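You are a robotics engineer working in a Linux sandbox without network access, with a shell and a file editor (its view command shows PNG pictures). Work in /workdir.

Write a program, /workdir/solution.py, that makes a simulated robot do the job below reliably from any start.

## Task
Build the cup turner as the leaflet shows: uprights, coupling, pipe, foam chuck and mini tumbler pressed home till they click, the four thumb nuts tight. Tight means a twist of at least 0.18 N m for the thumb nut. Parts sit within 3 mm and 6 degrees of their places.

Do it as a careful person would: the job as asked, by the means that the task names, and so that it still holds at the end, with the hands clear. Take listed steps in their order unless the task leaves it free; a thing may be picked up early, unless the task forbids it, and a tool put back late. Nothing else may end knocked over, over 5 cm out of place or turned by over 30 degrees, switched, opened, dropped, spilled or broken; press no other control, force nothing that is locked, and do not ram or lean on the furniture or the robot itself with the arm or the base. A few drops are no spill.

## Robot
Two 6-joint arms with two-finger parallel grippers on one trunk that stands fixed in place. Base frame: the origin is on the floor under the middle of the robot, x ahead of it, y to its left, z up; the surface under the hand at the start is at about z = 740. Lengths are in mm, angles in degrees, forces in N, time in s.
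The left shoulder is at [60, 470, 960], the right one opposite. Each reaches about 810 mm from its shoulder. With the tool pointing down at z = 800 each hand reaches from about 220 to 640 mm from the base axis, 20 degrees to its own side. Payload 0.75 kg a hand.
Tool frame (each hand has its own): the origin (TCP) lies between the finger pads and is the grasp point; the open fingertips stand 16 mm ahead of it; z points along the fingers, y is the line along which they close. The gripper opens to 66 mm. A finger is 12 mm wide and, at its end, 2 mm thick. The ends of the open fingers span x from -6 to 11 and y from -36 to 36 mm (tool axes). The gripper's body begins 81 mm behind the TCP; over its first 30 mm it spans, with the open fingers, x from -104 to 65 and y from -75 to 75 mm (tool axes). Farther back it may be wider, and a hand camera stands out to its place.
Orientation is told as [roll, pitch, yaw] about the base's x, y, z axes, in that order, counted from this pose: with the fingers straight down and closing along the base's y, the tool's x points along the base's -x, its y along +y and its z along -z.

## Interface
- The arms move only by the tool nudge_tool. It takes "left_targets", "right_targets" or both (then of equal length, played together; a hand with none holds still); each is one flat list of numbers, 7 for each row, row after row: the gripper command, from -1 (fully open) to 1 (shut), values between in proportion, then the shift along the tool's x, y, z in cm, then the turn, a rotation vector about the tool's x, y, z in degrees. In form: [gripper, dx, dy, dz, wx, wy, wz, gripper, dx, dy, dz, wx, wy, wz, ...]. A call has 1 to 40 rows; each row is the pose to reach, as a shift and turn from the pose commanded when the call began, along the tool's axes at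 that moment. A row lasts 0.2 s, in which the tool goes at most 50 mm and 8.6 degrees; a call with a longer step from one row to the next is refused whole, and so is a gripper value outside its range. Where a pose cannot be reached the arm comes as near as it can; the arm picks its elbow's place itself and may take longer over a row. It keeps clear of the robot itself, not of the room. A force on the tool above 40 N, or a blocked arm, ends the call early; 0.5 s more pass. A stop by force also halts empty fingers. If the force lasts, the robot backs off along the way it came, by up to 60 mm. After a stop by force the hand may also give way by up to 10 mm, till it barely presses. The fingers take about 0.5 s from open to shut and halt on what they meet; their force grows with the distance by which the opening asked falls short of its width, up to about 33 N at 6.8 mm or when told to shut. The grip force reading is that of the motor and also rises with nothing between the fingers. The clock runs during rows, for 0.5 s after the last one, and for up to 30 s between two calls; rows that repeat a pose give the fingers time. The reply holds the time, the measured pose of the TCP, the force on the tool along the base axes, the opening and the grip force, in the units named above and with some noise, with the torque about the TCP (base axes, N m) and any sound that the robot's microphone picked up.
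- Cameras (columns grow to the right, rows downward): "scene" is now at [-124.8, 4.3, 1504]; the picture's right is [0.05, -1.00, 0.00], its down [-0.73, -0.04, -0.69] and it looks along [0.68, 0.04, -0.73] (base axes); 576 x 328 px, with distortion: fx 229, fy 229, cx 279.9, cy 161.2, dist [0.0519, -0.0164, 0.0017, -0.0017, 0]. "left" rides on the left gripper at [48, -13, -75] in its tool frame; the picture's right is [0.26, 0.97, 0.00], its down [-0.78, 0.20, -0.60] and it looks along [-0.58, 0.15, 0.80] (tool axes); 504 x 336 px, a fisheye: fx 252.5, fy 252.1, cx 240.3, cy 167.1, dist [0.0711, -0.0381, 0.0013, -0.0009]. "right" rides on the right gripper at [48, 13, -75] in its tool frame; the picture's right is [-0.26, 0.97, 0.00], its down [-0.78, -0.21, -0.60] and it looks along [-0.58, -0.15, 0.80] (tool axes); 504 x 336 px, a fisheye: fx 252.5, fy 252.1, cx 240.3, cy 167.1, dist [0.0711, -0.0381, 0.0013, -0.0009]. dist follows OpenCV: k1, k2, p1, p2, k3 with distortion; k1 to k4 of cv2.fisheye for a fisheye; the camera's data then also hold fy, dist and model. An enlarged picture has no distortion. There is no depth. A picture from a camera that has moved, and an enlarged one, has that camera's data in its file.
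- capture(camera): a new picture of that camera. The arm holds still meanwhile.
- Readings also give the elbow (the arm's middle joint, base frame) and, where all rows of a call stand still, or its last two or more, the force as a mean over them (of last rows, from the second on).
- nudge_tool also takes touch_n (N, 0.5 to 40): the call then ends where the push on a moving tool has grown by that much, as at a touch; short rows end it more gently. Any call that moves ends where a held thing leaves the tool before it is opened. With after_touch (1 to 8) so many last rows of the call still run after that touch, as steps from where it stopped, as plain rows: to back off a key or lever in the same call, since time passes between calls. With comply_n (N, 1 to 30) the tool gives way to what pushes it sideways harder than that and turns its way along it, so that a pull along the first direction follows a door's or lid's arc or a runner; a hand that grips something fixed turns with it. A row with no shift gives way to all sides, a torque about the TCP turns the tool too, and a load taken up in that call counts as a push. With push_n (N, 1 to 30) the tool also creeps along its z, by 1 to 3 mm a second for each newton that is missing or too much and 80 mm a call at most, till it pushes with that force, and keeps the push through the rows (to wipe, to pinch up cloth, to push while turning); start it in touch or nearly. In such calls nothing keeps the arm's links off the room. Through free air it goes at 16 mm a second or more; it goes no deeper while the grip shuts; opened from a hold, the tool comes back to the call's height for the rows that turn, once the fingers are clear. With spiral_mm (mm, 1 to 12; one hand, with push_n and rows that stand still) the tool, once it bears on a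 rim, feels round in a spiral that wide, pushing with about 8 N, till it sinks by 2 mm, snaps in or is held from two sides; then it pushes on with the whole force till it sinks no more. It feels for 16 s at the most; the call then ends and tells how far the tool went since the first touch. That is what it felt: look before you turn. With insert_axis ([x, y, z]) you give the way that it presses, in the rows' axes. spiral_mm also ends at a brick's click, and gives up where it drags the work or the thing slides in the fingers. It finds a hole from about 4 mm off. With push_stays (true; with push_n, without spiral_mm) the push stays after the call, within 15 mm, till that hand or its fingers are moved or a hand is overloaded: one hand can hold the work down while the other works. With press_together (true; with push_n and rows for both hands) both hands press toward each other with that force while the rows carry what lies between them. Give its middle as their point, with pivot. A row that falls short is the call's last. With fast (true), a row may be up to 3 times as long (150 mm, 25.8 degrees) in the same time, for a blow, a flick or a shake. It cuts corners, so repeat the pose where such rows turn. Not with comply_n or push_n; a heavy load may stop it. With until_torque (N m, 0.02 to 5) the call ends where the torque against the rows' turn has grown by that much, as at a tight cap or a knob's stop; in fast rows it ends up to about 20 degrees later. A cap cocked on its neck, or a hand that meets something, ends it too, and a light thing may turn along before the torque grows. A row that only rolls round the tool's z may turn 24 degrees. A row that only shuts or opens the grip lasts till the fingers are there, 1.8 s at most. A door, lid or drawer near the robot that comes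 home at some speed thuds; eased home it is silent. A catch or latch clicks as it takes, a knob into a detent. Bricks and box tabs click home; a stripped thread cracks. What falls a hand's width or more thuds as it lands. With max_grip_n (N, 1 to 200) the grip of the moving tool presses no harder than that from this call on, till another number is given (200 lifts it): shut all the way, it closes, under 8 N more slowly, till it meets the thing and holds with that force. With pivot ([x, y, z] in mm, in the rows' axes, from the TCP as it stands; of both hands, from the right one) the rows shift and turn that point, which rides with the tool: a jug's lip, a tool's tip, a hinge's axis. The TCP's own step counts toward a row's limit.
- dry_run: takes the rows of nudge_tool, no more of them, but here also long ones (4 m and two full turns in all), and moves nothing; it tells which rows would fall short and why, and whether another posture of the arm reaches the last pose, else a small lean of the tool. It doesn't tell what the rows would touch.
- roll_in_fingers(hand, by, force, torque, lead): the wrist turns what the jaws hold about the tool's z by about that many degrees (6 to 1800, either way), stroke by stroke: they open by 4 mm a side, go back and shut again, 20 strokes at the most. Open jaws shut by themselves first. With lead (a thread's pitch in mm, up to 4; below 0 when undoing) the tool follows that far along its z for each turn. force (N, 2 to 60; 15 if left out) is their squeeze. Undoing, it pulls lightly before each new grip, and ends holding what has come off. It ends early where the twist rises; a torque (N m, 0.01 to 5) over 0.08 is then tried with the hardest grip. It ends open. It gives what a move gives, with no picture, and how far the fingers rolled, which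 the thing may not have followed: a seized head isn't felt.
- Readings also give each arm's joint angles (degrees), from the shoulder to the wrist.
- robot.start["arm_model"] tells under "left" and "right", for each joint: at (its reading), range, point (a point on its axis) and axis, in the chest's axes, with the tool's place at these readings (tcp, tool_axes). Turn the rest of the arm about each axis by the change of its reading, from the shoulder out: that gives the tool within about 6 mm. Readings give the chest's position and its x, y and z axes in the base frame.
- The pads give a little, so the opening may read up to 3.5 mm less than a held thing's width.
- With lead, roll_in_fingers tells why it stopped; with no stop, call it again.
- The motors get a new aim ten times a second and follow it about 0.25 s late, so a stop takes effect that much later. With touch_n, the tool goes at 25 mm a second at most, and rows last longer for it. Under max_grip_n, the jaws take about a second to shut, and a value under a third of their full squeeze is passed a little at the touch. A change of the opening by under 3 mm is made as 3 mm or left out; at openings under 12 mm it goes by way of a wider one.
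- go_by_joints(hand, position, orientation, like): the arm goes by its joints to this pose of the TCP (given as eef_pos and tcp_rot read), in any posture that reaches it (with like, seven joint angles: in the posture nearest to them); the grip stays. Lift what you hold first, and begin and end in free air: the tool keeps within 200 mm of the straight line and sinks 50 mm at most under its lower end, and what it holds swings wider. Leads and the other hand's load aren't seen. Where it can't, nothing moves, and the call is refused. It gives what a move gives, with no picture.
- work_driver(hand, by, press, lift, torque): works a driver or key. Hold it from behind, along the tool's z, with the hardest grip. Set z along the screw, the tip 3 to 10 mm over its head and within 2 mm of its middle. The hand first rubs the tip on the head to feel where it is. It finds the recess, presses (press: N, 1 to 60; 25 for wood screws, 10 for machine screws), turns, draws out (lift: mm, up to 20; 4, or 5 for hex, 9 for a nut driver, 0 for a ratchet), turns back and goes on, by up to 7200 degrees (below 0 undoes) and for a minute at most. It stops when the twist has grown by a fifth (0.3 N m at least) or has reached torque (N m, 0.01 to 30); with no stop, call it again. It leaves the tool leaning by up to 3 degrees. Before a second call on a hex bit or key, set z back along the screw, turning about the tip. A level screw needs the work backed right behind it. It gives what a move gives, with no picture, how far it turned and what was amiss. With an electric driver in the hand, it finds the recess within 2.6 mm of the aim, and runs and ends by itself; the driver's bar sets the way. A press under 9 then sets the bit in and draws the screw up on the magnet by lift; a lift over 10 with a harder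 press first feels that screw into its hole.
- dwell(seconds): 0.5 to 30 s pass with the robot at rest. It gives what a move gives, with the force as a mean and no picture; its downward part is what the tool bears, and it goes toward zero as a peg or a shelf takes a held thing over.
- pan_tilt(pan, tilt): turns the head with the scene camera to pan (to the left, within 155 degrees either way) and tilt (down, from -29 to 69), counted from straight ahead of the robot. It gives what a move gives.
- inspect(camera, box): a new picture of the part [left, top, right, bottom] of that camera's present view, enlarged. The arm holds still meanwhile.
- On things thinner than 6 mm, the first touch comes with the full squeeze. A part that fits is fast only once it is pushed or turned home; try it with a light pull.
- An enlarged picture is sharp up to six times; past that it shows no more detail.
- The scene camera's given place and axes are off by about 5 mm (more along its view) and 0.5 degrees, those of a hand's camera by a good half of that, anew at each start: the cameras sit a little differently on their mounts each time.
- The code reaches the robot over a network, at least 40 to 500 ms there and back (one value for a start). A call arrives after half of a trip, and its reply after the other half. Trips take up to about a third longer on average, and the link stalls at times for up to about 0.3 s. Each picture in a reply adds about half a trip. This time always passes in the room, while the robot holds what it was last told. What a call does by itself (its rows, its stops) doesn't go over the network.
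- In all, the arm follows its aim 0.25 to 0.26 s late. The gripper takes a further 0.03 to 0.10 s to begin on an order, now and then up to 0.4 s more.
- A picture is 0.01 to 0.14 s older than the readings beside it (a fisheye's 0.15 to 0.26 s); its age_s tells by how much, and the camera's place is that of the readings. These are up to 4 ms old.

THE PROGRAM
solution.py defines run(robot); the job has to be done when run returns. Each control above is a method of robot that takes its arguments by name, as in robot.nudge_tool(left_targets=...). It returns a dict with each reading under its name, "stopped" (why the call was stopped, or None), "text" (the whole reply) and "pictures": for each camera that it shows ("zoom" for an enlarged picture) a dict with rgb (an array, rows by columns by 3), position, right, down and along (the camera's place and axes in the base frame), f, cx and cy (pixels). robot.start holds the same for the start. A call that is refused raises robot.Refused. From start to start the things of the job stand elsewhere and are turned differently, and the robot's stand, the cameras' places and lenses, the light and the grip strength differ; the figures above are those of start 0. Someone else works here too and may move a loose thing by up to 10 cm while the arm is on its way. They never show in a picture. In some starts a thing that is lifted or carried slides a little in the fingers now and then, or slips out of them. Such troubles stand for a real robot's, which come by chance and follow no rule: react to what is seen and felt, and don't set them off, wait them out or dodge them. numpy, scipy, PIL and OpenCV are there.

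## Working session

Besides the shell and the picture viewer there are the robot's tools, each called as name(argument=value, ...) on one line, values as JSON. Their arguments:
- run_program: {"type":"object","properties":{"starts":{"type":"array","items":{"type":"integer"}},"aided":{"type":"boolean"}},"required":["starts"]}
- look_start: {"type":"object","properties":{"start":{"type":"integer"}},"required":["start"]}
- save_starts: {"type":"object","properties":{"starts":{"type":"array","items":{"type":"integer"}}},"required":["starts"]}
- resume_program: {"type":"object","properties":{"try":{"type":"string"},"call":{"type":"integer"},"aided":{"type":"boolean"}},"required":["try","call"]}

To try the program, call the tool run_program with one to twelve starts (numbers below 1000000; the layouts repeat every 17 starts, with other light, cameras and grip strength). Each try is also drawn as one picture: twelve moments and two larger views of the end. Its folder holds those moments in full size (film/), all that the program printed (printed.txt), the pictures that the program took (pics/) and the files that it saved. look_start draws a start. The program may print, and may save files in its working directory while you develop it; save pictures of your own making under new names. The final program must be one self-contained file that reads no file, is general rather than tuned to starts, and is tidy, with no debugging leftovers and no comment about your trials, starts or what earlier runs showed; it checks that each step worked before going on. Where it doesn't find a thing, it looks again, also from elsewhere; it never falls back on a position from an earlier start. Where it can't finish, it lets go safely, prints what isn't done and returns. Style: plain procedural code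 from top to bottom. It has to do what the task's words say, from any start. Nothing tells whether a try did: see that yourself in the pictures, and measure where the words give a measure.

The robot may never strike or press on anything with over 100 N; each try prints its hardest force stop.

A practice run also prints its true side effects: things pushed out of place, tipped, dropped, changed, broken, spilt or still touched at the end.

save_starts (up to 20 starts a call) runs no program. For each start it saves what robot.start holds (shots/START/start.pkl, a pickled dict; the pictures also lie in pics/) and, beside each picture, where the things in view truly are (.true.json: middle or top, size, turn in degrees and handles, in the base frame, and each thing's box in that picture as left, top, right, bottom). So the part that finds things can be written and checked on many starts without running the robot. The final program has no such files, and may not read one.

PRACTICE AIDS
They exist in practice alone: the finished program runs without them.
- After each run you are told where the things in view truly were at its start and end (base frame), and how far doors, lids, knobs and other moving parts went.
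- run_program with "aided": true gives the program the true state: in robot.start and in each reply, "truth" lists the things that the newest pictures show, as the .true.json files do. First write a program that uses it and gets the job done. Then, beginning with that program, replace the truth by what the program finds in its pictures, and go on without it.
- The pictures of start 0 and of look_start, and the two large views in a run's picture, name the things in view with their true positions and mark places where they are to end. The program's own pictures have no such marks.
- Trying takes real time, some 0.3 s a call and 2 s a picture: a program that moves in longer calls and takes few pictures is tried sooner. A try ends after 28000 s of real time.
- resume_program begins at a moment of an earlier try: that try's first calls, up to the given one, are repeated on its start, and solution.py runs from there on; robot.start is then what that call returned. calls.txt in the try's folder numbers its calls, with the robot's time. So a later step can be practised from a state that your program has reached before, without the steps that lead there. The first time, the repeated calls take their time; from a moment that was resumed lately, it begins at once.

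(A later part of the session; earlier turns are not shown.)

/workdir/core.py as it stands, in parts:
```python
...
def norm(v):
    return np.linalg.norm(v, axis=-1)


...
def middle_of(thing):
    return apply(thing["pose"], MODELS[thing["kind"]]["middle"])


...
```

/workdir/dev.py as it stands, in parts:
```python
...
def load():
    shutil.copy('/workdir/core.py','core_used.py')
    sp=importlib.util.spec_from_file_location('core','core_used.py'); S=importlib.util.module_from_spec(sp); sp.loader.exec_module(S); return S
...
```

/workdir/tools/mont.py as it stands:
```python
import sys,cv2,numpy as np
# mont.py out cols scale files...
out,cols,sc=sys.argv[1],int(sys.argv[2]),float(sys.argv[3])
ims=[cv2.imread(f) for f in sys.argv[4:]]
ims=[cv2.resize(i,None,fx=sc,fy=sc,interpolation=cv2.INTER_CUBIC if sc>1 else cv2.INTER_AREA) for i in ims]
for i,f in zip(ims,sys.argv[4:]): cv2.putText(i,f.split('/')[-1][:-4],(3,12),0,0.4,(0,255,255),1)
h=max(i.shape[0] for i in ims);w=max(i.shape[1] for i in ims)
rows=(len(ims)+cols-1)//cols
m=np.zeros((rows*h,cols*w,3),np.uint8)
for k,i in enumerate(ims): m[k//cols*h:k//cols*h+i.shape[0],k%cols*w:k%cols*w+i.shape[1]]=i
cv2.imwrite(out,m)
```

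run_program(starts=[60,109,114,131,107,129,152,138,133,165,150,103], aided=true)

```text
start 60: the program ran to its end; ended at 353 s after 160 calls; force stops 0; side effects: none; picture: runs/048_start60/film.png
truly, at the start (base frame, mm): turner base middle [481.0, 89.0, 753.0], turned -15.0 degrees; motor clamp middle [428.0, 477.0, 764.0], turned -29.0 degrees; thick washer middle [323.0, 441.0, 760.0], turned 90.0 degrees; thick washer middle [323.0, 387.0, 760.0], turned 90.0 degrees; pipe clamp middle [415.0, 368.0, 760.0], turned -90.0 degrees; thick washer middle [323.0, 333.0, 760.0], turned 90.0 degrees; thick washer middle [323.0, 279.0, 760.0], turned 90.0 degrees; gear motor middle [535.0, 291.0, 777.0], turned 179.0 degrees; drip pan middle [424.0, -253.0, 758.0], turned -94.0 degrees; cord peg middle [416.0, -359.0, 786.0], turned 86.0 degrees; cord peg middle [414.0, -394.0, 786.0], turned 86.0 degrees; motor upright middle [535.0, 440.0, 823.0], turned -90.0 degrees; thumb nut middle [317.0, -182.0, 751.0], turned -63.0 degrees; thumb nut middle [313.0, -269.0, 753.0], turned 61.0 degrees; pipe upright middle [535.0, 368.0, 816.0], turned -90.0 degrees; thumb nut middle [303.0, -352.0, 754.0], turned -15.0 degrees
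truly, at the end (base frame, mm): turner base middle [481.0, 89.0, 753.0], turned -15.0 degrees; motor clamp middle [428.0, 477.0, 764.0], turned -29.0 degrees; thick washer middle [323.0, 441.0, 760.0], turned 90.0 degrees; thick washer middle [323.0, 387.0, 760.0], turned 90.0 degrees; pipe clamp middle [415.0, 368.0, 760.0], turned -90.0 degrees; thick washer middle [323.0, 333.0, 760.0], turned 90.0 degrees; thick washer middle [323.0, 279.0, 760.0], turned 90.0 degrees; gear motor middle [535.0, 291.0, 777.0], turned 179.0 degrees; drip pan middle [424.0, -253.0, 758.0], turned -94.0 degrees; cord peg middle [416.0, -359.0, 786.0], turned 86.0 degrees; cord peg middle [414.0, -394.0, 786.0], turned 86.0 degrees; motor upright middle [535.0, 440.0, 823.0], turned -90.0 degrees; thumb nut middle [317.0, -182.0, 751.0], turned -63.0 degrees; thumb nut middle [313.0, -269.0, 753.0], turned 61.0 degrees; pipe upright middle [535.0, 368.0, 816.0], turned -90.0 degrees; thumb nut middle [303.0, -352.0, 754.0], turned -15.0 degrees
[13 9s] Setback: the right tray was not found.
END 160 353.0 owed 0 real 654 cpu 165

start 109: the program ran to its end; ended at 158 s after 59 calls; force stops 0; side effects: none; picture: runs/048_start109/film.png
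truly, at the start (base frame, mm): turner base middle [527.0, -2.0, 753.0], turned 63.0 degrees; motor clamp middle [529.0, 363.0, 767.0], turned -95.0 degrees; thick washer middle [423.0, 391.0, 760.0], turned 90.0 degrees; thick washer middle [423.0, 337.0, 760.0], turned 90.0 degrees; pipe clamp middle [515.0, 318.0, 760.0], turned -90.0 degrees; thick washer middle [423.0, 283.0, 760.0], turned 90.0 degrees; thick washer middle [423.0, 229.0, 760.0], turned 90.0 degrees; gear motor middle [635.0, 241.0, 777.0], turned 179.0 degrees; drip pan middle [497.0, -300.0, 758.0], turned -90.0 degrees; cord peg middle [497.0, -406.0, 786.0], turned 90.0 degrees; cord peg middle [497.0, -442.0, 786.0], turned 90.0 degrees; motor upright middle [641.0, 524.0, 756.0], turned -130.0 degrees; thumb nut middle [402.0, -237.0, 757.0], turned -40.0 degrees; thumb nut middle [442.0, -321.0, 759.0], turned -162.0 degrees; pipe upright middle [635.0, 318.0, 816.0], turned -90.0 degrees; thumb nut middle [398.0, -372.0, 757.0], turned 3.0 degrees
truly, at the end (base frame, mm): turner base middle [527.0, -2.0, 753.0], turned 63.0 degrees; motor clamp middle [529.0, 363.0, 767.0], turned -95.0 degrees; thick washer middle [423.0, 391.0, 760.0], turned 90.0 degrees; thick washer middle [423.0, 337.0, 760.0], turned 90.0 degrees; pipe clamp middle [515.0, 318.0, 760.0], turned -90.0 degrees; thick washer middle [423.0, 283.0, 760.0], turned 90.0 degrees; thick washer middle [423.0, 229.0, 760.0], turned 90.0 degrees; gear motor middle [635.0, 241.0, 777.0], turned 179.0 degrees; drip pan middle [497.0, -300.0, 758.0], turned -90.0 degrees; cord peg middle [497.0, -406.0, 786.0], turned 90.0 degrees; cord peg middle [497.0, -442.0, 786.0], turned 90.0 degrees; motor upright middle [641.0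, 524.0, 756.0], turned -130.0 degrees; thumb nut middle [402.0, -237.0, 757.0], turned -40.0 degrees; thumb nut middle [442.0, -321.0, 759.0], turned -162.0 degrees; pipe upright middle [635.0, 318.0, 816.0], turned -90.0 degrees; thumb nut middle [398.0, -372.0, 757.0], turned 3.0 degrees
END 59 157.9 owed 0 real 396 cpu 63

start 114: the program ran to its end; ended at 145 s after 58 calls; force stops 0; side effects: none; picture: runs/048_start114/film.png
truly, at the start (base frame, mm): turner base middle [502.0, 38.0, 753.0], turned -119.0 degrees; motor clamp middle [446.0, 462.0, 764.0], turned 41.0 degrees; thick washer middle [365.0, 428.0, 760.0], turned 93.0 degrees; thick washer middle [368.0, 374.0, 760.0], turned 93.0 degrees; pipe clamp middle [461.0, 361.0, 760.0], turned -87.0 degrees; thick washer middle [371.0, 320.0, 760.0], turned 93.0 degrees; thick washer middle [375.0, 266.0, 760.0], turned 93.0 degrees; gear motor middle [586.0, 291.0, 777.0], turned -177.0 degrees; drip pan middle [456.0, -262.0, 758.0], turned -99.0 degrees; cord peg middle [439.0, -367.0, 786.0], turned 81.0 degrees; cord peg middle [433.0, -403.0, 786.0], turned 81.0 degrees; motor upright middle [577.0, 440.0, 823.0], turned -87.0 degrees; thumb nut middle [390.0, -176.0, 749.0], turned -105.0 degrees; thumb nut middle [345.0, -250.0, 754.0], turned -110.0 degrees; pipe upright middle [581.0, 368.0, 816.0], turned -87.0 degrees; thumb nut middle [327.0, -418.0, 749.0], turned 70.0 degrees
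truly, at the end (base frame, mm): turner base middle [502.0, 38.0, 753.0], turned -119.0 degrees; motor clamp middle [446.0, 462.0, 764.0], turned 41.0 degrees; thick washer middle [365.0, 428.0, 760.0], turned 93.0 degrees; thick washer middle [368.0, 374.0, 760.0], turned 93.0 degrees; pipe clamp middle [461.0, 361.0, 760.0], turned -87.0 degrees; thick washer middle [371.0, 320.0, 760.0], turned 93.0 degrees; thick washer middle [375.0, 266.0, 760.0], turned 93.0 degrees; gear motor middle [586.0, 291.0, 777.0], turned -177.0 degrees; drip pan middle [456.0, -262.0, 758.0], turned -99.0 degrees; cord peg middle [439.0, -367.0, 786.0], turned 81.0 degrees; cord peg middle [433.0, -403.0, 786.0], turned 81.0 degrees; motor upright middle [577.0, 440.0, 823.0], turned -87.0 degrees; thumb nut middle [390.0, -176.0, 749.0], turned -105.0 degrees; thumb nut middle [345.0, -250.0, 754.0], turned -110.0 degrees; pipe upright middle [581.0, 368.0, 816.0], turned -87.0 degrees; thumb nut middle [327.0, -418.0, 749.0], turned 70.0 degrees
END 58 144.9 owed 0 real 400 cpu 69

start 131: the program ran to its end; ended at 140 s after 57 calls; force stops 0; side effects: none; picture: runs/048_start131/film.png
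truly, at the start (base frame, mm): turner base middle [502.0, 38.0, 753.0], turned -119.0 degrees; motor clamp middle [446.0, 462.0, 764.0], turned 41.0 degrees; thick washer middle [365.0, 428.0, 760.0], turned 93.0 degrees; thick washer middle [368.0, 374.0, 760.0], turned 93.0 degrees; pipe clamp middle [461.0, 361.0, 760.0], turned -87.0 degrees; thick washer middle [371.0, 320.0, 760.0], turned 93.0 degrees; thick washer middle [375.0, 266.0, 760.0], turned 93.0 degrees; gear motor middle [586.0, 291.0, 777.0], turned -177.0 degrees; drip pan middle [456.0, -262.0, 758.0], turned -99.0 degrees; cord peg middle [439.0, -367.0, 786.0], turned 81.0 degrees; cord peg middle [433.0, -403.0, 786.0], turned 81.0 degrees; motor upright middle [577.0, 440.0, 823.0], turned -87.0 degrees; thumb nut middle [390.0, -176.0, 749.0], turned -105.0 degrees; thumb nut middle [345.0, -250.0, 754.0], turned -110.0 degrees; pipe upright middle [581.0, 368.0, 816.0], turned -87.0 degrees; thumb nut middle [327.0, -418.0, 749.0], turned 70.0 degrees
truly, at the end (base frame, mm): turner base middle [502.0, 38.0, 753.0], turned -119.0 degrees; motor clamp middle [446.0, 462.0, 764.0], turned 41.0 degrees; thick washer middle [365.0, 428.0, 760.0], turned 93.0 degrees; thick washer middle [368.0, 374.0, 760.0], turned 93.0 degrees; pipe clamp middle [461.0, 361.0, 760.0], turned -87.0 degrees; thick washer middle [371.0, 320.0, 760.0], turned 93.0 degrees; thick washer middle [375.0, 266.0, 760.0], turned 93.0 degrees; gear motor middle [586.0, 291.0, 777.0], turned -177.0 degrees; drip pan middle [456.0, -262.0, 758.0], turned -99.0 degrees; cord peg middle [439.0, -367.0, 786.0], turned 81.0 degrees; cord peg middle [433.0, -403.0, 786.0], turned 81.0 degrees; motor upright middle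 [577.0, 440.0, 823.0], turned -87.0 degrees; thumb nut middle [390.0, -176.0, 749.0], turned -105.0 degrees; thumb nut middle [345.0, -250.0, 754.0], turned -110.0 degrees; pipe upright middle [581.0, 368.0, 816.0], turned -87.0 degrees; thumb nut middle [327.0, -418.0, 749.0], turned 70.0 degrees
END 57 140.2 owed 0 real 385 cpu 70

start 107: the program ran to its end; ended at 127 s after 52 calls; force stops 0; side effects: none; picture: runs/048_start107/film.png
truly, at the start (base frame, mm): turner base middle [532.0, 120.0, 753.0], turned -91.0 degrees; motor clamp middle [536.0, 542.0, 767.0], turned -176.0 degrees; thick washer middle [423.0, 541.0, 760.0], turned 90.0 degrees; pipe clamp middle [515.0, 468.0, 760.0], turned -90.0 degrees; thick washer middle [423.0, 433.0, 760.0], turned 90.0 degrees; thick washer middle [423.0, 379.0, 760.0], turned 90.0 degrees; gear motor middle [635.0, 391.0, 777.0], turned 179.0 degrees; drip pan middle [504.0, -145.0, 758.0], turned -94.0 degrees; cord peg middle [497.0, -251.0, 786.0], turned 86.0 degrees; cord peg middle [495.0, -286.0, 786.0], turned 86.0 degrees; motor upright middle [635.0, 540.0, 823.0], turned -90.0 degrees; thumb nut middle [411.0, -100.0, 757.0], turned -148.0 degrees; thumb nut middle [432.0, -163.0, 762.0], turned 86.0 degrees; pipe upright middle [635.0, 468.0, 816.0], turned -90.0 degrees; thumb nut middle [455.0, -316.0, 749.0], turned -82.0 degrees; thumb nut middle [399.0, -241.0, 757.0], turned -177.0 degrees
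truly, at the end (base frame, mm): turner base middle [532.0, 120.0, 753.0], turned -91.0 degrees; motor clamp middle [536.0, 542.0, 767.0], turned -176.0 degrees; thick washer middle [423.0, 541.0, 760.0], turned 90.0 degrees; pipe clamp middle [515.0, 468.0, 760.0], turned -90.0 degrees; gear motor middle [635.0, 391.0, 777.0], turned 179.0 degrees; drip pan middle [504.0, -145.0, 758.0], turned -94.0 degrees; cord peg middle [497.0, -251.0, 786.0], turned 86.0 degrees; cord peg middle [495.0, -286.0, 786.0], turned 86.0 degrees; motor upright middle [635.0, 540.0, 823.0], turned -90.0 degrees; thumb nut middle [411.0, -100.0, 757.0], turned -148.0 degrees; thumb nut middle [432.0, -163.0, 762.0], turned 86.0 degrees; pipe upright middle [635.0, 468.0, 816.0], turned -90.0 degrees; thumb nut middle [455.0, -316.0, 749.0], turned -82.0 degrees; thumb nut middle [399.0, -241.0, 757.0], turned -177.0 degrees; brass coupling middle [515.0, 392.0, 770.0], turned 179.0 degrees; turner pipe middle [666.0, -203.0, 772.0], turned -4.0 degrees
END 52 127.1 owed 0 real 318 cpu 52

start 129: the program ran to its end; ended at 161 s after 58 calls; force stops 0; side effects: none; picture: runs/048_start129/film.png
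truly, at the start (base frame, mm): turner base middle [468.0, 58.0, 753.0], turned 163.0 degrees; motor clamp middle [431.0, 497.0, 767.0], turned -19.0 degrees; thick washer middle [323.0, 491.0, 760.0], turned 90.0 degrees; thick washer middle [323.0, 437.0, 760.0], turned 90.0 degrees; pipe clamp middle [415.0, 418.0, 760.0], turned -90.0 degrees; thick washer middle [323.0, 383.0, 760.0], turned 90.0 degrees; thick washer middle [323.0, 329.0, 760.0], turned 90.0 degrees; gear motor middle [535.0, 341.0, 777.0], turned 179.0 degrees; drip pan middle [399.0, -200.0, 758.0], turned -90.0 degrees; cord peg middle [400.0, -306.0, 786.0], turned 90.0 degrees; cord peg middle [400.0, -342.0, 786.0], turned 90.0 degrees; motor upright middle [594.0, 492.0, 823.0], turned 55.0 degrees; thumb nut middle [285.0, -179.0, 754.0], turned -41.0 degrees; thumb nut middle [361.0, -290.0, 757.0], turned 71.0 degrees; pipe upright middle [535.0, 418.0, 816.0], turned -90.0 degrees; thumb nut middle [291.0, -370.0, 749.0], turned -85.0 degrees
truly, at the end (base frame, mm): turner base middle [468.0, 58.0, 753.0], turned 163.0 degrees; motor clamp middle [431.0, 497.0, 767.0], turned -19.0 degrees; thick washer middle [323.0, 491.0, 760.0], turned 90.0 degrees; thick washer middle [323.0, 437.0, 760.0], turned 90.0 degrees; pipe clamp middle [415.0, 418.0, 760.0], turned -90.0 degrees; thick washer middle [323.0, 383.0, 760.0], turned 90.0 degrees; thick washer middle [323.0, 329.0, 760.0], turned 90.0 degrees; gear motor middle [535.0, 341.0, 777.0], turned 179.0 degrees; drip pan middle [399.0, -200.0, 758.0], turned -90.0 degrees; cord peg middle [400.0, -306.0, 786.0], turned 90.0 degrees; cord peg middle [400.0, -342.0, 786.0], turned 90.0 degrees; motor upright middle [594.0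, 492.0, 823.0], turned 55.0 degrees; thumb nut middle [285.0, -179.0, 754.0], turned -41.0 degrees; thumb nut middle [361.0, -290.0, 757.0], turned 71.0 degrees; pipe upright middle [535.0, 418.0, 816.0], turned -90.0 degrees; thumb nut middle [291.0, -370.0, 749.0], turned -85.0 degrees
END 58 161.1 owed 0 real 419 cpu 72

start 152: the program ran to its end; ended at 124 s after 53 calls; force stops 0; side effects: none; picture: runs/048_start152/film.png
truly, at the start (base frame, mm): turner base middle [451.0, -10.0, 753.0], turned -110.0 degrees; motor clamp middle [440.0, 431.0, 764.0], turned 11.0 degrees; thick washer middle [360.0, 384.0, 760.0], turned 95.0 degrees; thick washer middle [365.0, 330.0, 760.0], turned 95.0 degrees; pipe clamp middle [458.0, 319.0, 760.0], turned -85.0 degrees; thick washer middle [369.0, 276.0, 760.0], turned 95.0 degrees; thick washer middle [374.0, 223.0, 760.0], turned 95.0 degrees; gear motor middle [584.0, 252.0, 777.0], turned -176.0 degrees; drip pan middle [447.0, -300.0, 758.0], turned -90.0 degrees; cord peg middle [447.0, -406.0, 786.0], turned 90.0 degrees; cord peg middle [447.0, -442.0, 786.0], turned 90.0 degrees; motor upright middle [572.0, 400.0, 823.0], turned -85.0 degrees; thumb nut middle [347.0, -225.0, 749.0], turned -71.0 degrees; thumb nut middle [387.0, -284.0, 757.0], turned 117.0 degrees; pipe upright middle [578.0, 329.0, 816.0], turned -85.0 degrees; thumb nut middle [377.0, -377.0, 762.0], turned 90.0 degrees
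truly, at the end (base frame, mm): turner base middle [451.0, -10.0, 753.0], turned -110.0 degrees; motor clamp middle [440.0, 431.0, 764.0], turned 11.0 degrees; thick washer middle [360.0, 384.0, 760.0], turned 95.0 degrees; thick washer middle [365.0, 330.0, 760.0], turned 95.0 degrees; pipe clamp middle [458.0, 319.0, 760.0], turned -85.0 degrees; thick washer middle [369.0, 276.0, 760.0], turned 95.0 degrees; thick washer middle [374.0, 223.0, 760.0], turned 95.0 degrees; gear motor middle [584.0, 252.0, 777.0], turned -176.0 degrees; drip pan middle [447.0, -300.0, 758.0], turned -90.0 degrees; cord peg middle [447.0, -406.0, 786.0], turned 90.0 degrees; cord peg middle [447.0, -442.0, 786.0], turned 90.0 degrees; motor upright middle [572.0, 400.0, 823.0], turned -85.0 degrees; thumb nut middle [347.0, -225.0, 749.0], turned -71.0 degrees; thumb nut middle [387.0, -284.0, 757.0], turned 117.0 degrees; pipe upright middle [578.0, 329.0, 816.0], turned -85.0 degrees; thumb nut middle [377.0, -377.0, 762.0], turned 90.0 degrees
END 53 124.4 owed 0 real 344 cpu 55

start 138: the program ran to its end; ended at 175 s after 79 calls; force stops 0; side effects: none; picture: runs/048_start138/film.png
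truly, at the start (base frame, mm): turner base middle [455.0, 74.0, 753.0], turned 14.0 degrees; motor clamp middle [393.0, 483.0, 767.0], turned -86.0 degrees; thick washer middle [302.0, 478.0, 760.0], turned 94.0 degrees; thick washer middle [305.0, 424.0, 760.0], turned 94.0 degrees; pipe clamp middle [398.0, 412.0, 760.0], turned -86.0 degrees; thick washer middle [309.0, 370.0, 760.0], turned 94.0 degrees; thick washer middle [313.0, 316.0, 760.0], turned 94.0 degrees; gear motor middle [524.0, 343.0, 777.0], turned -177.0 degrees; drip pan middle [397.0, -200.0, 758.0], turned -90.0 degrees; cord peg middle [397.0, -306.0, 786.0], turned 90.0 degrees; cord peg middle [397.0, -342.0, 786.0], turned 90.0 degrees; motor upright middle [513.0, 492.0, 823.0], turned -86.0 degrees; thumb nut middle [327.0, -169.0, 762.0], turned 90.0 degrees; thumb nut middle [335.0, -234.0, 759.0], turned -80.0 degrees; pipe upright middle [518.0, 420.0, 816.0], turned -86.0 degrees; thumb nut middle [327.0, -277.0, 762.0], turned 90.0 degrees
truly, at the end (base frame, mm): turner base middle [455.0, 74.0, 753.0], turned 14.0 degrees; motor clamp middle [393.0, 483.0, 767.0], turned -86.0 degrees; thick washer middle [302.0, 478.0, 760.0], turned 94.0 degrees; thick washer middle [305.0, 424.0, 760.0], turned 94.0 degrees; pipe clamp middle [398.0, 412.0, 760.0], turned -86.0 degrees; thick washer middle [309.0, 370.0, 760.0], turned 94.0 degrees; thick washer middle [313.0, 316.0, 760.0], turned 94.0 degrees; gear motor middle [524.0, 343.0, 777.0], turned -177.0 degrees; drip pan middle [397.0, -200.0, 758.0], turned -90.0 degrees; cord peg middle [397.0, -306.0, 786.0], turned 90.0 degrees; cord peg middle [397.0, -342.0, 786.0], turned 90.0 degrees; motor upright middle [513.0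, 492.0, 823.0], turned -86.0 degrees; thumb nut middle [327.0, -169.0, 762.0], turned 90.0 degrees; thumb nut middle [335.0, -234.0, 759.0], turned -80.0 degrees; pipe upright middle [518.0, 420.0, 816.0], turned -86.0 degrees; thumb nut middle [327.0, -277.0, 762.0], turned 90.0 degrees
END 79 175.0 owed 0 real 453 cpu 98

start 133: the program ran to its end; ended at 145 s after 57 calls; force stops 0; side effects: none; picture: runs/048_start133/film.png
truly, at the start (base frame, mm): turner base middle [562.0, -108.0, 753.0], turned -90.0 degrees; motor clamp middle [457.0, 385.0, 764.0], turned -141.0 degrees; thick washer middle [373.0, 341.0, 760.0], turned 90.0 degrees; thick washer middle [373.0, 287.0, 760.0], turned 90.0 degrees; pipe clamp middle [318.0, 304.0, 750.0], turned -1.0 degrees; thick washer middle [373.0, 233.0, 760.0], turned 90.0 degrees; thick washer middle [373.0, 179.0, 760.0], turned 90.0 degrees; gear motor middle [585.0, 191.0, 777.0], turned 179.0 degrees; drip pan middle [462.0, -365.0, 758.0], turned -92.0 degrees; cord peg middle [458.0, -471.0, 786.0], turned 88.0 degrees; cord peg middle [457.0, -507.0, 786.0], turned 88.0 degrees; motor upright middle [644.0, 353.0, 823.0], turned 11.0 degrees; thumb nut middle [363.0, -287.0, 749.0], turned -59.0 degrees; thumb nut middle [392.0, -385.0, 762.0], turned 88.0 degrees; pipe upright middle [585.0, 268.0, 816.0], turned -90.0 degrees; thumb nut middle [372.0, -443.0, 758.0], turned -134.0 degrees
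truly, at the end (base frame, mm): turner base middle [562.0, -108.0, 753.0], turned -90.0 degrees; motor clamp middle [457.0, 385.0, 764.0], turned -141.0 degrees; thick washer middle [373.0, 341.0, 760.0], turned 90.0 degrees; thick washer middle [373.0, 287.0, 760.0], turned 90.0 degrees; pipe clamp middle [318.0, 304.0, 750.0], turned -1.0 degrees; thick washer middle [373.0, 233.0, 760.0], turned 90.0 degrees; thick washer middle [373.0, 179.0, 760.0], turned 90.0 degrees; gear motor middle [585.0, 191.0, 777.0], turned 179.0 degrees; drip pan middle [462.0, -365.0, 758.0], turned -92.0 degrees; cord peg middle [458.0, -471.0, 786.0], turned 88.0 degrees; cord peg middle [457.0, -507.0, 786.0], turned 88.0 degrees; motor upright middle [644.0, 353.0, 823.0], turned 11.0 degrees; thumb nut middle [363.0, -287.0, 749.0], turned -59.0 degrees; thumb nut middle [392.0, -385.0, 762.0], turned 88.0 degrees; pipe upright middle [585.0, 268.0, 816.0], turned -90.0 degrees; thumb nut middle [372.0, -443.0, 758.0], turned -134.0 degrees
END 57 144.6 owed 0 real 376 cpu 62

start 165: the program ran to its end; ended at 150 s after 58 calls; force stops 0; side effects: none; picture: runs/048_start165/film.png
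truly, at the start (base frame, mm): turner base middle [502.0, 38.0, 753.0], turned -119.0 degrees; motor clamp middle [446.0, 462.0, 764.0], turned 41.0 degrees; thick washer middle [365.0, 428.0, 760.0], turned 93.0 degrees; thick washer middle [368.0, 374.0, 760.0], turned 93.0 degrees; pipe clamp middle [461.0, 361.0, 760.0], turned -87.0 degrees; thick washer middle [371.0, 320.0, 760.0], turned 93.0 degrees; thick washer middle [375.0, 266.0, 760.0], turned 93.0 degrees; gear motor middle [586.0, 291.0, 777.0], turned -177.0 degrees; drip pan middle [456.0, -262.0, 758.0], turned -99.0 degrees; cord peg middle [439.0, -367.0, 786.0], turned 81.0 degrees; cord peg middle [433.0, -403.0, 786.0], turned 81.0 degrees; motor upright middle [577.0, 440.0, 823.0], turned -87.0 degrees; thumb nut middle [390.0, -176.0, 749.0], turned -105.0 degrees; thumb nut middle [345.0, -250.0, 754.0], turned -110.0 degrees; pipe upright middle [581.0, 368.0, 816.0], turned -87.0 degrees; thumb nut middle [327.0, -418.0, 749.0], turned 70.0 degrees
truly, at the end (base frame, mm): turner base middle [502.0, 38.0, 753.0], turned -119.0 degrees; motor clamp middle [446.0, 462.0, 764.0], turned 41.0 degrees; thick washer middle [365.0, 428.0, 760.0], turned 93.0 degrees; thick washer middle [368.0, 374.0, 760.0], turned 93.0 degrees; pipe clamp middle [461.0, 361.0, 760.0], turned -87.0 degrees; thick washer middle [371.0, 320.0, 760.0], turned 93.0 degrees; thick washer middle [375.0, 266.0, 760.0], turned 93.0 degrees; gear motor middle [586.0, 291.0, 777.0], turned -177.0 degrees; drip pan middle [456.0, -262.0, 758.0], turned -99.0 degrees; cord peg middle [439.0, -367.0, 786.0], turned 81.0 degrees; cord peg middle [433.0, -403.0, 786.0], turned 81.0 degrees; motor upright middle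 [577.0, 440.0, 823.0], turned -87.0 degrees; thumb nut middle [390.0, -176.0, 749.0], turned -105.0 degrees; thumb nut middle [345.0, -250.0, 754.0], turned -110.0 degrees; pipe upright middle [581.0, 368.0, 816.0], turned -87.0 degrees; thumb nut middle [327.0, -418.0, 749.0], turned 70.0 degrees
END 58 149.5 owed 0 real 386 cpu 70

start 150: the program ran to its end; ended at 153 s after 62 calls; force stops 0; side effects: none; picture: runs/048_start150/film.png
truly, at the start (base frame, mm): turner base middle [562.0, -108.0, 753.0], turned -90.0 degrees; motor clamp middle [457.0, 385.0, 764.0], turned -141.0 degrees; thick washer middle [373.0, 341.0, 760.0], turned 90.0 degrees; thick washer middle [373.0, 287.0, 760.0], turned 90.0 degrees; pipe clamp middle [318.0, 304.0, 750.0], turned -1.0 degrees; thick washer middle [373.0, 233.0, 760.0], turned 90.0 degrees; gear motor middle [585.0, 191.0, 777.0], turned 179.0 degrees; drip pan middle [462.0, -365.0, 758.0], turned -92.0 degrees; cord peg middle [458.0, -471.0, 786.0], turned 88.0 degrees; cord peg middle [457.0, -507.0, 786.0], turned 88.0 degrees; motor upright middle [644.0, 353.0, 823.0], turned 11.0 degrees; thumb nut middle [363.0, -287.0, 749.0], turned -59.0 degrees; thumb nut middle [392.0, -385.0, 762.0], turned 88.0 degrees; pipe upright middle [585.0, 268.0, 816.0], turned -90.0 degrees; thumb nut middle [372.0, -443.0, 758.0], turned -134.0 degrees; thumb nut middle [373.0, -340.0, 757.0], turned -92.0 degrees
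truly, at the end (base frame, mm): turner base middle [562.0, -108.0, 753.0], turned -90.0 degrees; motor clamp middle [457.0, 385.0, 764.0], turned -141.0 degrees; thick washer middle [373.0, 341.0, 760.0], turned 90.0 degrees; thick washer middle [373.0, 287.0, 760.0], turned 90.0 degrees; pipe clamp middle [318.0, 304.0, 750.0], turned -1.0 degrees; thick washer middle [373.0, 233.0, 760.0], turned 90.0 degrees; thick washer middle [373.0, 179.0, 760.0], turned 90.0 degrees; gear motor middle [585.0, 191.0, 777.0], turned 179.0 degrees; drip pan middle [462.0, -365.0, 758.0], turned -92.0 degrees; cord peg middle [458.0, -471.0, 786.0], turned 88.0 degrees; cord peg middle [457.0, -507.0, 786.0], turned 88.0 degrees; motor upright middle [644.0, 353.0, 823.0], turned 11.0 degrees; thumb nut middle [363.0, -287.0, 749.0], turned -59.0 degrees; thumb nut middle [392.0, -385.0, 762.0], turned 88.0 degrees; pipe upright middle [585.0, 268.0, 816.0], turned -90.0 degrees; thumb nut middle [372.0, -443.0, 758.0], turned -134.0 degrees
END 62 153.0 owed 0 real 430 cpu 81

start 103: the program ran to its end; ended at 142 s after 49 calls; force stops 0; side effects: none; picture: runs/048_start103/film.png
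truly, at the start (base frame, mm): turner base middle [459.0, 58.0, 753.0], turned 15.0 degrees; motor clamp middle [415.0, 490.0, 767.0], turned -90.0 degrees; thick washer middle [323.0, 491.0, 760.0], turned 90.0 degrees; thick washer middle [323.0, 437.0, 760.0], turned 90.0 degrees; pipe clamp middle [415.0, 418.0, 760.0], turned -90.0 degrees; thick washer middle [323.0, 383.0, 760.0], turned 90.0 degrees; thick washer middle [323.0, 329.0, 760.0], turned 90.0 degrees; gear motor middle [535.0, 341.0, 777.0], turned 179.0 degrees; drip pan middle [387.0, -209.0, 758.0], turned -87.0 degrees; cord peg middle [393.0, -315.0, 786.0], turned 93.0 degrees; cord peg middle [396.0, -351.0, 786.0], turned 93.0 degrees; motor upright middle [535.0, 490.0, 823.0], turned -90.0 degrees; thumb nut middle [309.0, -161.0, 757.0], turned 130.0 degrees; thumb nut middle [307.0, -220.0, 757.0], turned -91.0 degrees; pipe upright middle [535.0, 418.0, 816.0], turned -90.0 degrees; thumb nut middle [322.0, -290.0, 762.0], turned 93.0 degrees
truly, at the end (base frame, mm): turner base middle [459.0, 58.0, 753.0], turned 15.0 degrees; motor clamp middle [415.0, 490.0, 767.0], turned -90.0 degrees; thick washer middle [323.0, 491.0, 760.0], turned 90.0 degrees; thick washer middle [323.0, 437.0, 760.0], turned 90.0 degrees; pipe clamp middle [415.0, 418.0, 760.0], turned -90.0 degrees; thick washer middle [323.0, 383.0, 760.0], turned 90.0 degrees; thick washer middle [323.0, 329.0, 760.0], turned 90.0 degrees; gear motor middle [535.0, 341.0, 777.0], turned 179.0 degrees; drip pan middle [387.0, -209.0, 758.0], turned -87.0 degrees; cord peg middle [393.0, -315.0, 786.0], turned 93.0 degrees; cord peg middle [396.0, -351.0, 786.0], turned 93.0 degrees; motor upright middle [535.0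, 490.0, 823.0], turned -90.0 degrees; thumb nut middle [309.0, -161.0, 757.0], turned 130.0 degrees; thumb nut middle [307.0, -220.0, 757.0], turned -91.0 degrees; pipe upright middle [535.0, 418.0, 816.0], turned -90.0 degrees; thumb nut middle [322.0, -290.0, 762.0], turned 93.0 degrees
END 49 142.0 owed 0 real 309 cpu 43
```

```bash
cd /workdir; cat > /tmp/sv.py <<'E'
import sys,re,glob,json,numpy as np,pickle
sys.path.insert(0,'/workdir'); import core as S
key={'washer':'thick washer','motor':'gear motor','coupling':'brass coupling','pipe':'turner pipe','base':'turner base','tumbler':'mini tumbler'}
for run in sorted(glob.glob(f'/workdir/runs/{sys.argv[1]}_*')):
    s=int(run.split('start')[1]); L=open(run+'/log.txt').read()
    tr=[]
    for k in range(s%17,180,17):
        for f in glob.glob(f'/workdir/shots/{k}/pics/*.true.json'): tr+=json.load(open(f))['things']
    pre=L.split('calibrated')[0]; best={}
    for k,sc,ov in re.findall(r'search (.*) scene sc (\S+) su \S+ ov (\S+)',pre): best.setdefault(k,[]).append(sc+'/'+ov)
    w=pickle.load(open(run+'/state_0.pkl','rb'))[0]; bad=[]
    for t in w['things']:
        c=[x['centre'] for x in tr if x['name']==key.get(t['kind'],t['kind'])]
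        if t['lost']: bad.append(t['kind']+' LOST')
        elif c:
            e=S.norm(np.array(c)-S.middle_of(t)).min()
            if e>5: bad.append('%s %.0f'%(t['kind'],e))
    print(s,{k[:5]:' '.join(v) for k,v in best.items()},'table %.0f front %.0f'%(w['table'],w['front']),bad,'searched',sorted(set(re.findall(r'search (.*?) (?:scene|left|right) sc',L.split('calibrated')[1]))))
E
python /tmp/sv.py 048
```

```text
103 {'base': '0.78/0.71', 'leafl': '0.98/0.51', 'left ': '0.64/0.55', 'right': '0.85/0.42'} table 741 front 244 ['thumb nut 53'] searched ['thumb nut']
107 {'base': '0.83/0.56', 'leafl': '0.84/0.51', 'left ': '0.71/0.58', 'right': '0.59/0.42'} table 739 front 354 ['base 7', 'drip pan 8', 'cord peg 9', 'cord peg 10', 'thumb nut 6', 'thumb nut 7', 'thumb nut 9', 'thumb nut 13'] searched ['motor clamp', 'thumb nut']
109 {'base': '0.80/0.49', 'leafl': '0.06/0.10 0.85/0.39', 'left ': '0.81/0.49', 'right': '0.58/0.40'} table 740 front 348 ['base 8', 'motor upright 8', 'pipe upright 7', 'motor 8', 'coupling 7', 'motor clamp 6', 'pipe clamp 6', 'drip pan 9', 'cord peg 12', 'cord peg 12', 'thumb nut 9', 'thumb nut 17', 'thumb nut 10', 'thumb nut 12'] searched ['motor clamp', 'motor upright', 'thumb nut']
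114 {'base': '0.81/0.54', 'leafl': '0.51/0.28 0.11/0.16', 'left ': '0.61/0.53', 'right': '0.56/0.39'} table 740 front 308 ['thumb nut 57'] searched ['motor clamp', 'thumb nut']
129 {'base': '0.77/0.56', 'leafl': '0.99/0.42', 'left ': '0.74/0.57', 'right': '0.58/0.36'} table 740 front 258 ['thumb nut 61'] searched ['motor clamp', 'motor upright', 'thumb nut']
131 {'base': '0.82/0.48', 'leafl': '0.96/0.46', 'left ': '0.65/0.57', 'right': '0.67/0.44'} table 740 front 290 ['cord peg 5', 'cord peg 6', 'thumb nut 6', 'thumb nut 57', 'thumb nut 5'] searched ['motor clamp', 'thumb nut']
133 {'base': '0.80/0.57', 'leafl': '0.97/0.32', 'left ': '0.75/0.67', 'right': '0.69/0.37'} table 739 front 300 ['base 7', 'motor upright 6', 'pipe upright 5', 'motor 5', 'drip pan 7', 'cord peg 8', 'cord peg 8', 'thumb nut 7', 'thumb nut 7', 'thumb nut 7', 'thumb nut 5'] searched ['motor clamp', 'motor upright', 'pipe clamp', 'thumb nut']
138 {'base': '0.84/0.37', 'leafl': '0.09/0.17 0.99/0.42', 'left ': '0.68/0.29', 'right': '0.57/0.20'} table 739 front 246 ['base 5', 'motor upright 5', 'pipe upright 5', 'drip pan 24', 'cord peg 352', 'cord peg 7', 'thumb nut 65', 'thumb nut 5', 'thumb nut 8', 'thumb nut 5'] searched ['cord peg', 'drip pan', 'foam chuck', 'pipe', 'thumb nut', 'tumbler']
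150 {'base': '0.79/0.60', 'leafl': '0.96/0.53', 'left ': '0.69/0.71', 'right': '0.65/0.41'} table 738 front 296 ['base 7', 'motor upright 7', 'pipe upright 6', 'motor 6', 'motor clamp 5', 'drip pan 7', 'cord peg 8', 'cord peg 9', 'thumb nut 7', 'thumb nut 8', 'thumb nut 8', 'thumb nut 6'] searched ['motor clamp', 'motor upright', 'pipe clamp', 'thumb nut']
152 {'base': '0.85/0.45', 'leafl': '0.36/0.02', 'left ': '0.71/0.54', 'right': '0.52/0.26'} table 739 front 298 ['motor clamp 6', 'thumb nut 103'] searched ['motor clamp', 'thumb nut']
165 {'base': '0.87/0.59', 'leafl': '0.09/0.27 0.99/0.45', 'left ': '0.63/0.51', 'right': '0.58/0.43'} table 740 front 288 ['cord peg 5', 'cord peg 5', 'thumb nut 57', 'thumb nut 6'] searched ['motor clamp', 'thumb nut']
60 {'base': '0.76/0.26 0.20/0.18 0.63/0.15', 'leafl': '0.21/0.26 0.91/0.44 0.35/0.21 0.42/0.08', 'left ': '0.62/0.23 0.65/0.32', 'right': '0.35/0.27 0.36/0.28'} table 739 front 260 ['motor upright 5', 'pipe upright 5', 'drip pan 6', 'cord peg 7', 'cord peg 7', 'thumb nut 92'] searched ['cord peg', 'drip pan', 'foam chuck', 'motor clamp', 'pipe', 'thumb nut', 'tumbler']
```

```bash
cd /workdir; for s in 60 138 152 114; do echo == $s; sed -n '1,/calibrated/p' runs/048_start$s/log.txt | grep -E "search|tray|calibrated|PRINT" | cut -c1-150; done; python tools/mont.py /tmp/m.jpg 3 1 runs/048_start60/ov/00{1,3,5,6}.jpg runs/048_start60/ov/01{0,1}.jpg runs/048_start138/ov/00{1,5}.jpg runs/048_start152/ov/002.jpg runs/048_start114/ov/00{2,5}.jpg
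```

```text
== 60
[8 9s]   #1 search base scene sc 0.76 su 4 ov 0.26 [473.1  84.8 758.2] up [0.0, 0.0, 1.0] 2.9s
[10 9s]   #2 search leaflet scene sc 0.21 su 1 ov 0.26 [1180.1 -537.4  869.2] up [0.0, -0.0, 1.0] 0.8s
[11 9s]   #3 search leaflet scene sc 0.91 su 9 ov 0.44 [810.8  53.6 872.2] up [-0.0, 0.0, 1.0] 0.6s
[12 9s]   #4 search left tray scene sc 0.62 su 4 ov 0.23 [437.9 358.3 758.3] up [0.0, -0.0, 1.0] 0.9s
[13 9s]   #5 search right tray scene sc 0.35 su 0 ov 0.27 [ 427.1 -344.2  753.5] up [0.0, 0.0, 1.0] 1.2s
[13 9s] PRINT Setback: the right tray was not found.
[19 23s]   #6 search base scene sc 0.20 su 0 ov 0.18 [869.8 140.5 752.6] up [-0.0, 0.0, 1.0] 1.9s
[20 23s]   #7 search base scene sc 0.63 su 5 ov 0.15 [473.1  84.9 758.2] up [0.0, 0.0, 1.0] 2.4s
[22 23s]   #8 search leaflet scene sc 0.35 su 2 ov 0.21 [1180.2 -427.4  869. ] up [0.0, -0.0, 1.0] 0.7s
[23 23s]   #9 search leaflet scene sc 0.42 su 2 ov 0.08 [818.5  80.3 868.5] up [0.0, -0.0, 1.0] 0.4s
[24 23s]   #10 search left tray scene sc 0.65 su 3 ov 0.32 [437.7 358.4 758.5] up [0.0, 0.0, 1.0] 1.0s
[25 23s]   #11 search right tray scene sc 0.36 su 0 ov 0.28 [ 426.9 -344.2  753.6] up [0.0, 0.0, 1.0] 1.3s
[27 23s]   #13 left tray+ scene sc 0.55 su 0 [ 0.1 -1.3  2.1  0.2 -0.4 -0.2] 0.4s
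[28 23s]   #14 right tray+ scene sc 0.16 su 0 [ 0.7 -0.8 -2.7 -0.   0.9 -0.2] 0.5s
[38 66s]   #24 left tray+ left sc 0.61 su 1 [ 1.5 -2.5  6.6 -0.3  0.1 -0.1] 0.5s
[49 104s]   #34 right tray+ right sc 0.17 su 1 [ 4.1 -4.5 -2.4 -1.1 -0.1 -0. ] 0.7s
[50 113s]   #36 left tray+ scene sc 0.55 su 0 [ 0.4  1.3  0.6  0.1 -0.3 -0. ] 0.4s
[50 113s]   #37 right tray+ scene sc 0.14 su 4 [ 3.2  6.5 -0.4 -0.1  0.5 -0. ] 0.4s
[50 113s]   #42 left tray+ left sc 0.60 su 1 [-1.1 -0.4  4.7  0.  -0.1  0.1] 0.4s
[50 113s]   #47 right tray+ right sc 0.14 su 2 [ 4.  -2.9 -1.9  0.1  0.  -0. ] 0.6s
[50 113s] calibrated {'left': [0.8, 0.0, -0.6, -1.1, 1.4, -3.5], 'right': [-0.8, -0.3, -0.3, 3.2, -0.6, -2.3]} table 739.4 front 260
== 138
[8 8s]   #1 search base scene sc 0.84 su 4 ov 0.37 [453.8  74.7 747.6] up [-0.0, 0.0, 1.0] 2.8s
[10 8s]   #2 search leaflet scene sc 0.09 su 0 ov 0.17 [ 847.5 -536.5  870.9] up [0.0, 0.0, 1.0] 0.6s
[11 8s]   #3 search leaflet scene sc 0.99 su 5 ov 0.42 [791.1  38.1 864.5] up [0.0, -0.0, 1.0] 0.8s
[12 8s]   #4 search left tray scene sc 0.68 su 5 ov 0.29 [429.3 408.9 747.2] up [0.0, 0.0, 1.0] 1.5s
[13 8s]   #5 search right tray scene sc 0.57 su 2 ov 0.20 [ 389.5 -245.7  750.5] up [0.0, -0.0, 1.0] 1.5s
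[15 8s]   #7 left tray+ scene sc 0.68 su 0 [ 1.  -0.7  0.2  0.5 -0.5 -0.1] 0.8s
[16 8s]   #8 right tray+ scene sc 0.32 su 1 [-0.2 -0.4  1.8  0.7 -1.1  0.2] 0.9s
[26 46s]   #18 left tray+ left sc 0.64 su 0 [ 1.2 -0.9  2.5  0.3  0.2  0. ] 0.5s
[38 85s]   #28 right tray+ right sc 0.25 su 1 [ 4.  -4.7  0.3 -0.1 -0.1 -0.7] 0.4s
[39 93s]   #30 left tray+ scene sc 0.68 su 0 [ 0.2  0.3 -0.2  0.2 -0.4 -0. ] 0.4s
[39 93s]   #31 right tray+ scene sc 0.29 su 3 [-2.  -5.4  2.7 -0.3 -0.2 -0.5] 0.4s
[39 93s]   #36 left tray+ left sc 0.64 su 0 [-0.3 -0.   1.4  0.4  0.1  0.1] 0.5s
[39 93s]   #41 right tray+ right sc 0.25 su 3 [ 3.8 -4.6  0.2 -0.1 -0.1 -0.7] 0.4s
[39 93s] calibrated {'left': [0.2, -0.2, 0.0, -2.3, -0.4, -1.1], 'right': [-0.8, -0.4, 0.4, 0.5, 1.6, -2.3]} table 739.4 front 246
== 152
[8 9s]   #1 search base scene sc 0.85 su 3 ov 0.45 [454.3  -8.7 748.6] up [0.0, -0.0, 1.0] 2.6s
[10 9s]   #2 search leaflet scene sc 0.36 su 2 ov 0.02 [1180.1  -23.5  867.8] up [0.0, 0.0, 1.0] 0.8s
[11 9s]   #3 search left tray scene sc 0.71 su 1 ov 0.54 [484.6 310.7 754.7] up [-0.0, -0.0, 1.0] 1.3s
[12 9s]   #4 search right tray scene sc 0.52 su 2 ov 0.26 [ 513.8 -345.1  756. ] up [-0.0, 0.0, 1.0] 1.1s
[14 9s]   #6 left tray+ scene sc 0.60 su 1 [ 4.2  1.   0.3 -0.4  1.   0.1] 0.7s
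[15 9s]   #7 right tray+ scene sc 0.65 su 4 [-11.1  -6.   -8.6   0.3   0.   -0.1] 1.0s
[25 50s]   #17 left tray+ left sc 0.52 su 0 [ 1.3  0.4 -1.9  0.1  0.1  0.4] 0.4s
[36 82s]   #27 right tray+ right sc 0.55 su 0 [-4.3  0.   1.2 -0.1  0.2 -0. ] 0.6s
[37 88s]   #29 left tray+ scene sc 0.59 su 0 [-0.4 -0.2  1.  -0.2 -0.3 -0.2] 0.4s
[37 88s]   #30 right tray+ scene sc 0.64 su 0 [ 0.7 -0.4 -0.6  0.  -0.2  0.1] 0.4s
[37 88s]   #35 left tray+ left sc 0.52 su 0 [ 0.3  0.  -1.5  0.1  0.   0.4] 0.3s
[37 88s]   #40 right tray+ right sc 0.55 su 0 [-1.7 -0.   1.1 -0.   0.2  0. ] 0.7s
[37 88s] calibrated {'left': [0.8, 0.0, 0.1, -2.3, -1.0, 1.1], 'right': [0.5, 0.4, -0.4, -1.4, -0.4, -1.6]} table 738.7 front 298
== 114
[8 9s]   #1 search base scene sc 0.81 su 13 ov 0.54 [510.2  33.3 762.2] up [-0.01, 0.01, 1.0] 2.8s
[10 9s]   #2 search leaflet scene sc 0.51 su 11 ov 0.28 [894.1  48.9 865.4] up [0.0, 0.0, 1.0] 0.7s
[11 9s]   #3 search leaflet scene sc 0.11 su 1 ov 0.16 [ 974.  -659.3  870.6] up [0.0, -0.0, 1.0] 0.9s
[12 9s]   #4 search left tray scene sc 0.61 su 3 ov 0.53 [507.7 354.3 755.6] up [0.01, 0.0, 1.0] 1.2s
[13 9s]   #5 search right tray scene sc 0.56 su 0 ov 0.39 [ 518.7 -331.8  754.9] up [-0.0, -0.0, 1.0] 1.8s
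[15 9s]   #7 left tray+ scene sc 0.59 su 1 [-2.3 -2.1  5.9  0.2 -1.7 -0.4] 0.9s
[16 9s]   #8 right tray+ scene sc 0.60 su 3 [-12.2   2.6   1.7   0.1  -1.    0.3] 1.0s
[26 48s]   #18 left tray+ left sc 0.47 su 1 [-3.5 -1.6 -3.4  0.7 -0.2  0.5] 0.7s
[38 87s]   #28 right tray+ right sc 0.63 su 0 [-2.5  3.6  3.2 -0.1  0.4  0.4] 0.5s
[39 95s]   #30 left tray+ scene sc 0.59 su 0 [ 0.1 -0.2  0.4 -0.  -0.5 -0. ] 0.4s
[39 95s]   #31 right tray+ scene sc 0.53 su 0 [-0.8  0.   0.5  0.1 -0.3 -0. ] 0.5s
[39 95s]   #36 left tray+ left sc 0.47 su 2 [-3.4 -1.1 -3.1  0.7 -0.1  0.4] 0.4s
[39 95s]   #41 right tray+ right sc 0.63 su 0 [-0.5  0.   1.8 -0.2  0.2  0.2] 0.4s
[39 95s] calibrated {'left': [1.7, -0.2, 0.2, -3.3, 0.5, 1.0], 'right': [0.0, -0.1, -0.2, 0.8, -1.0, 1.3]} table 740.3 front 308
```

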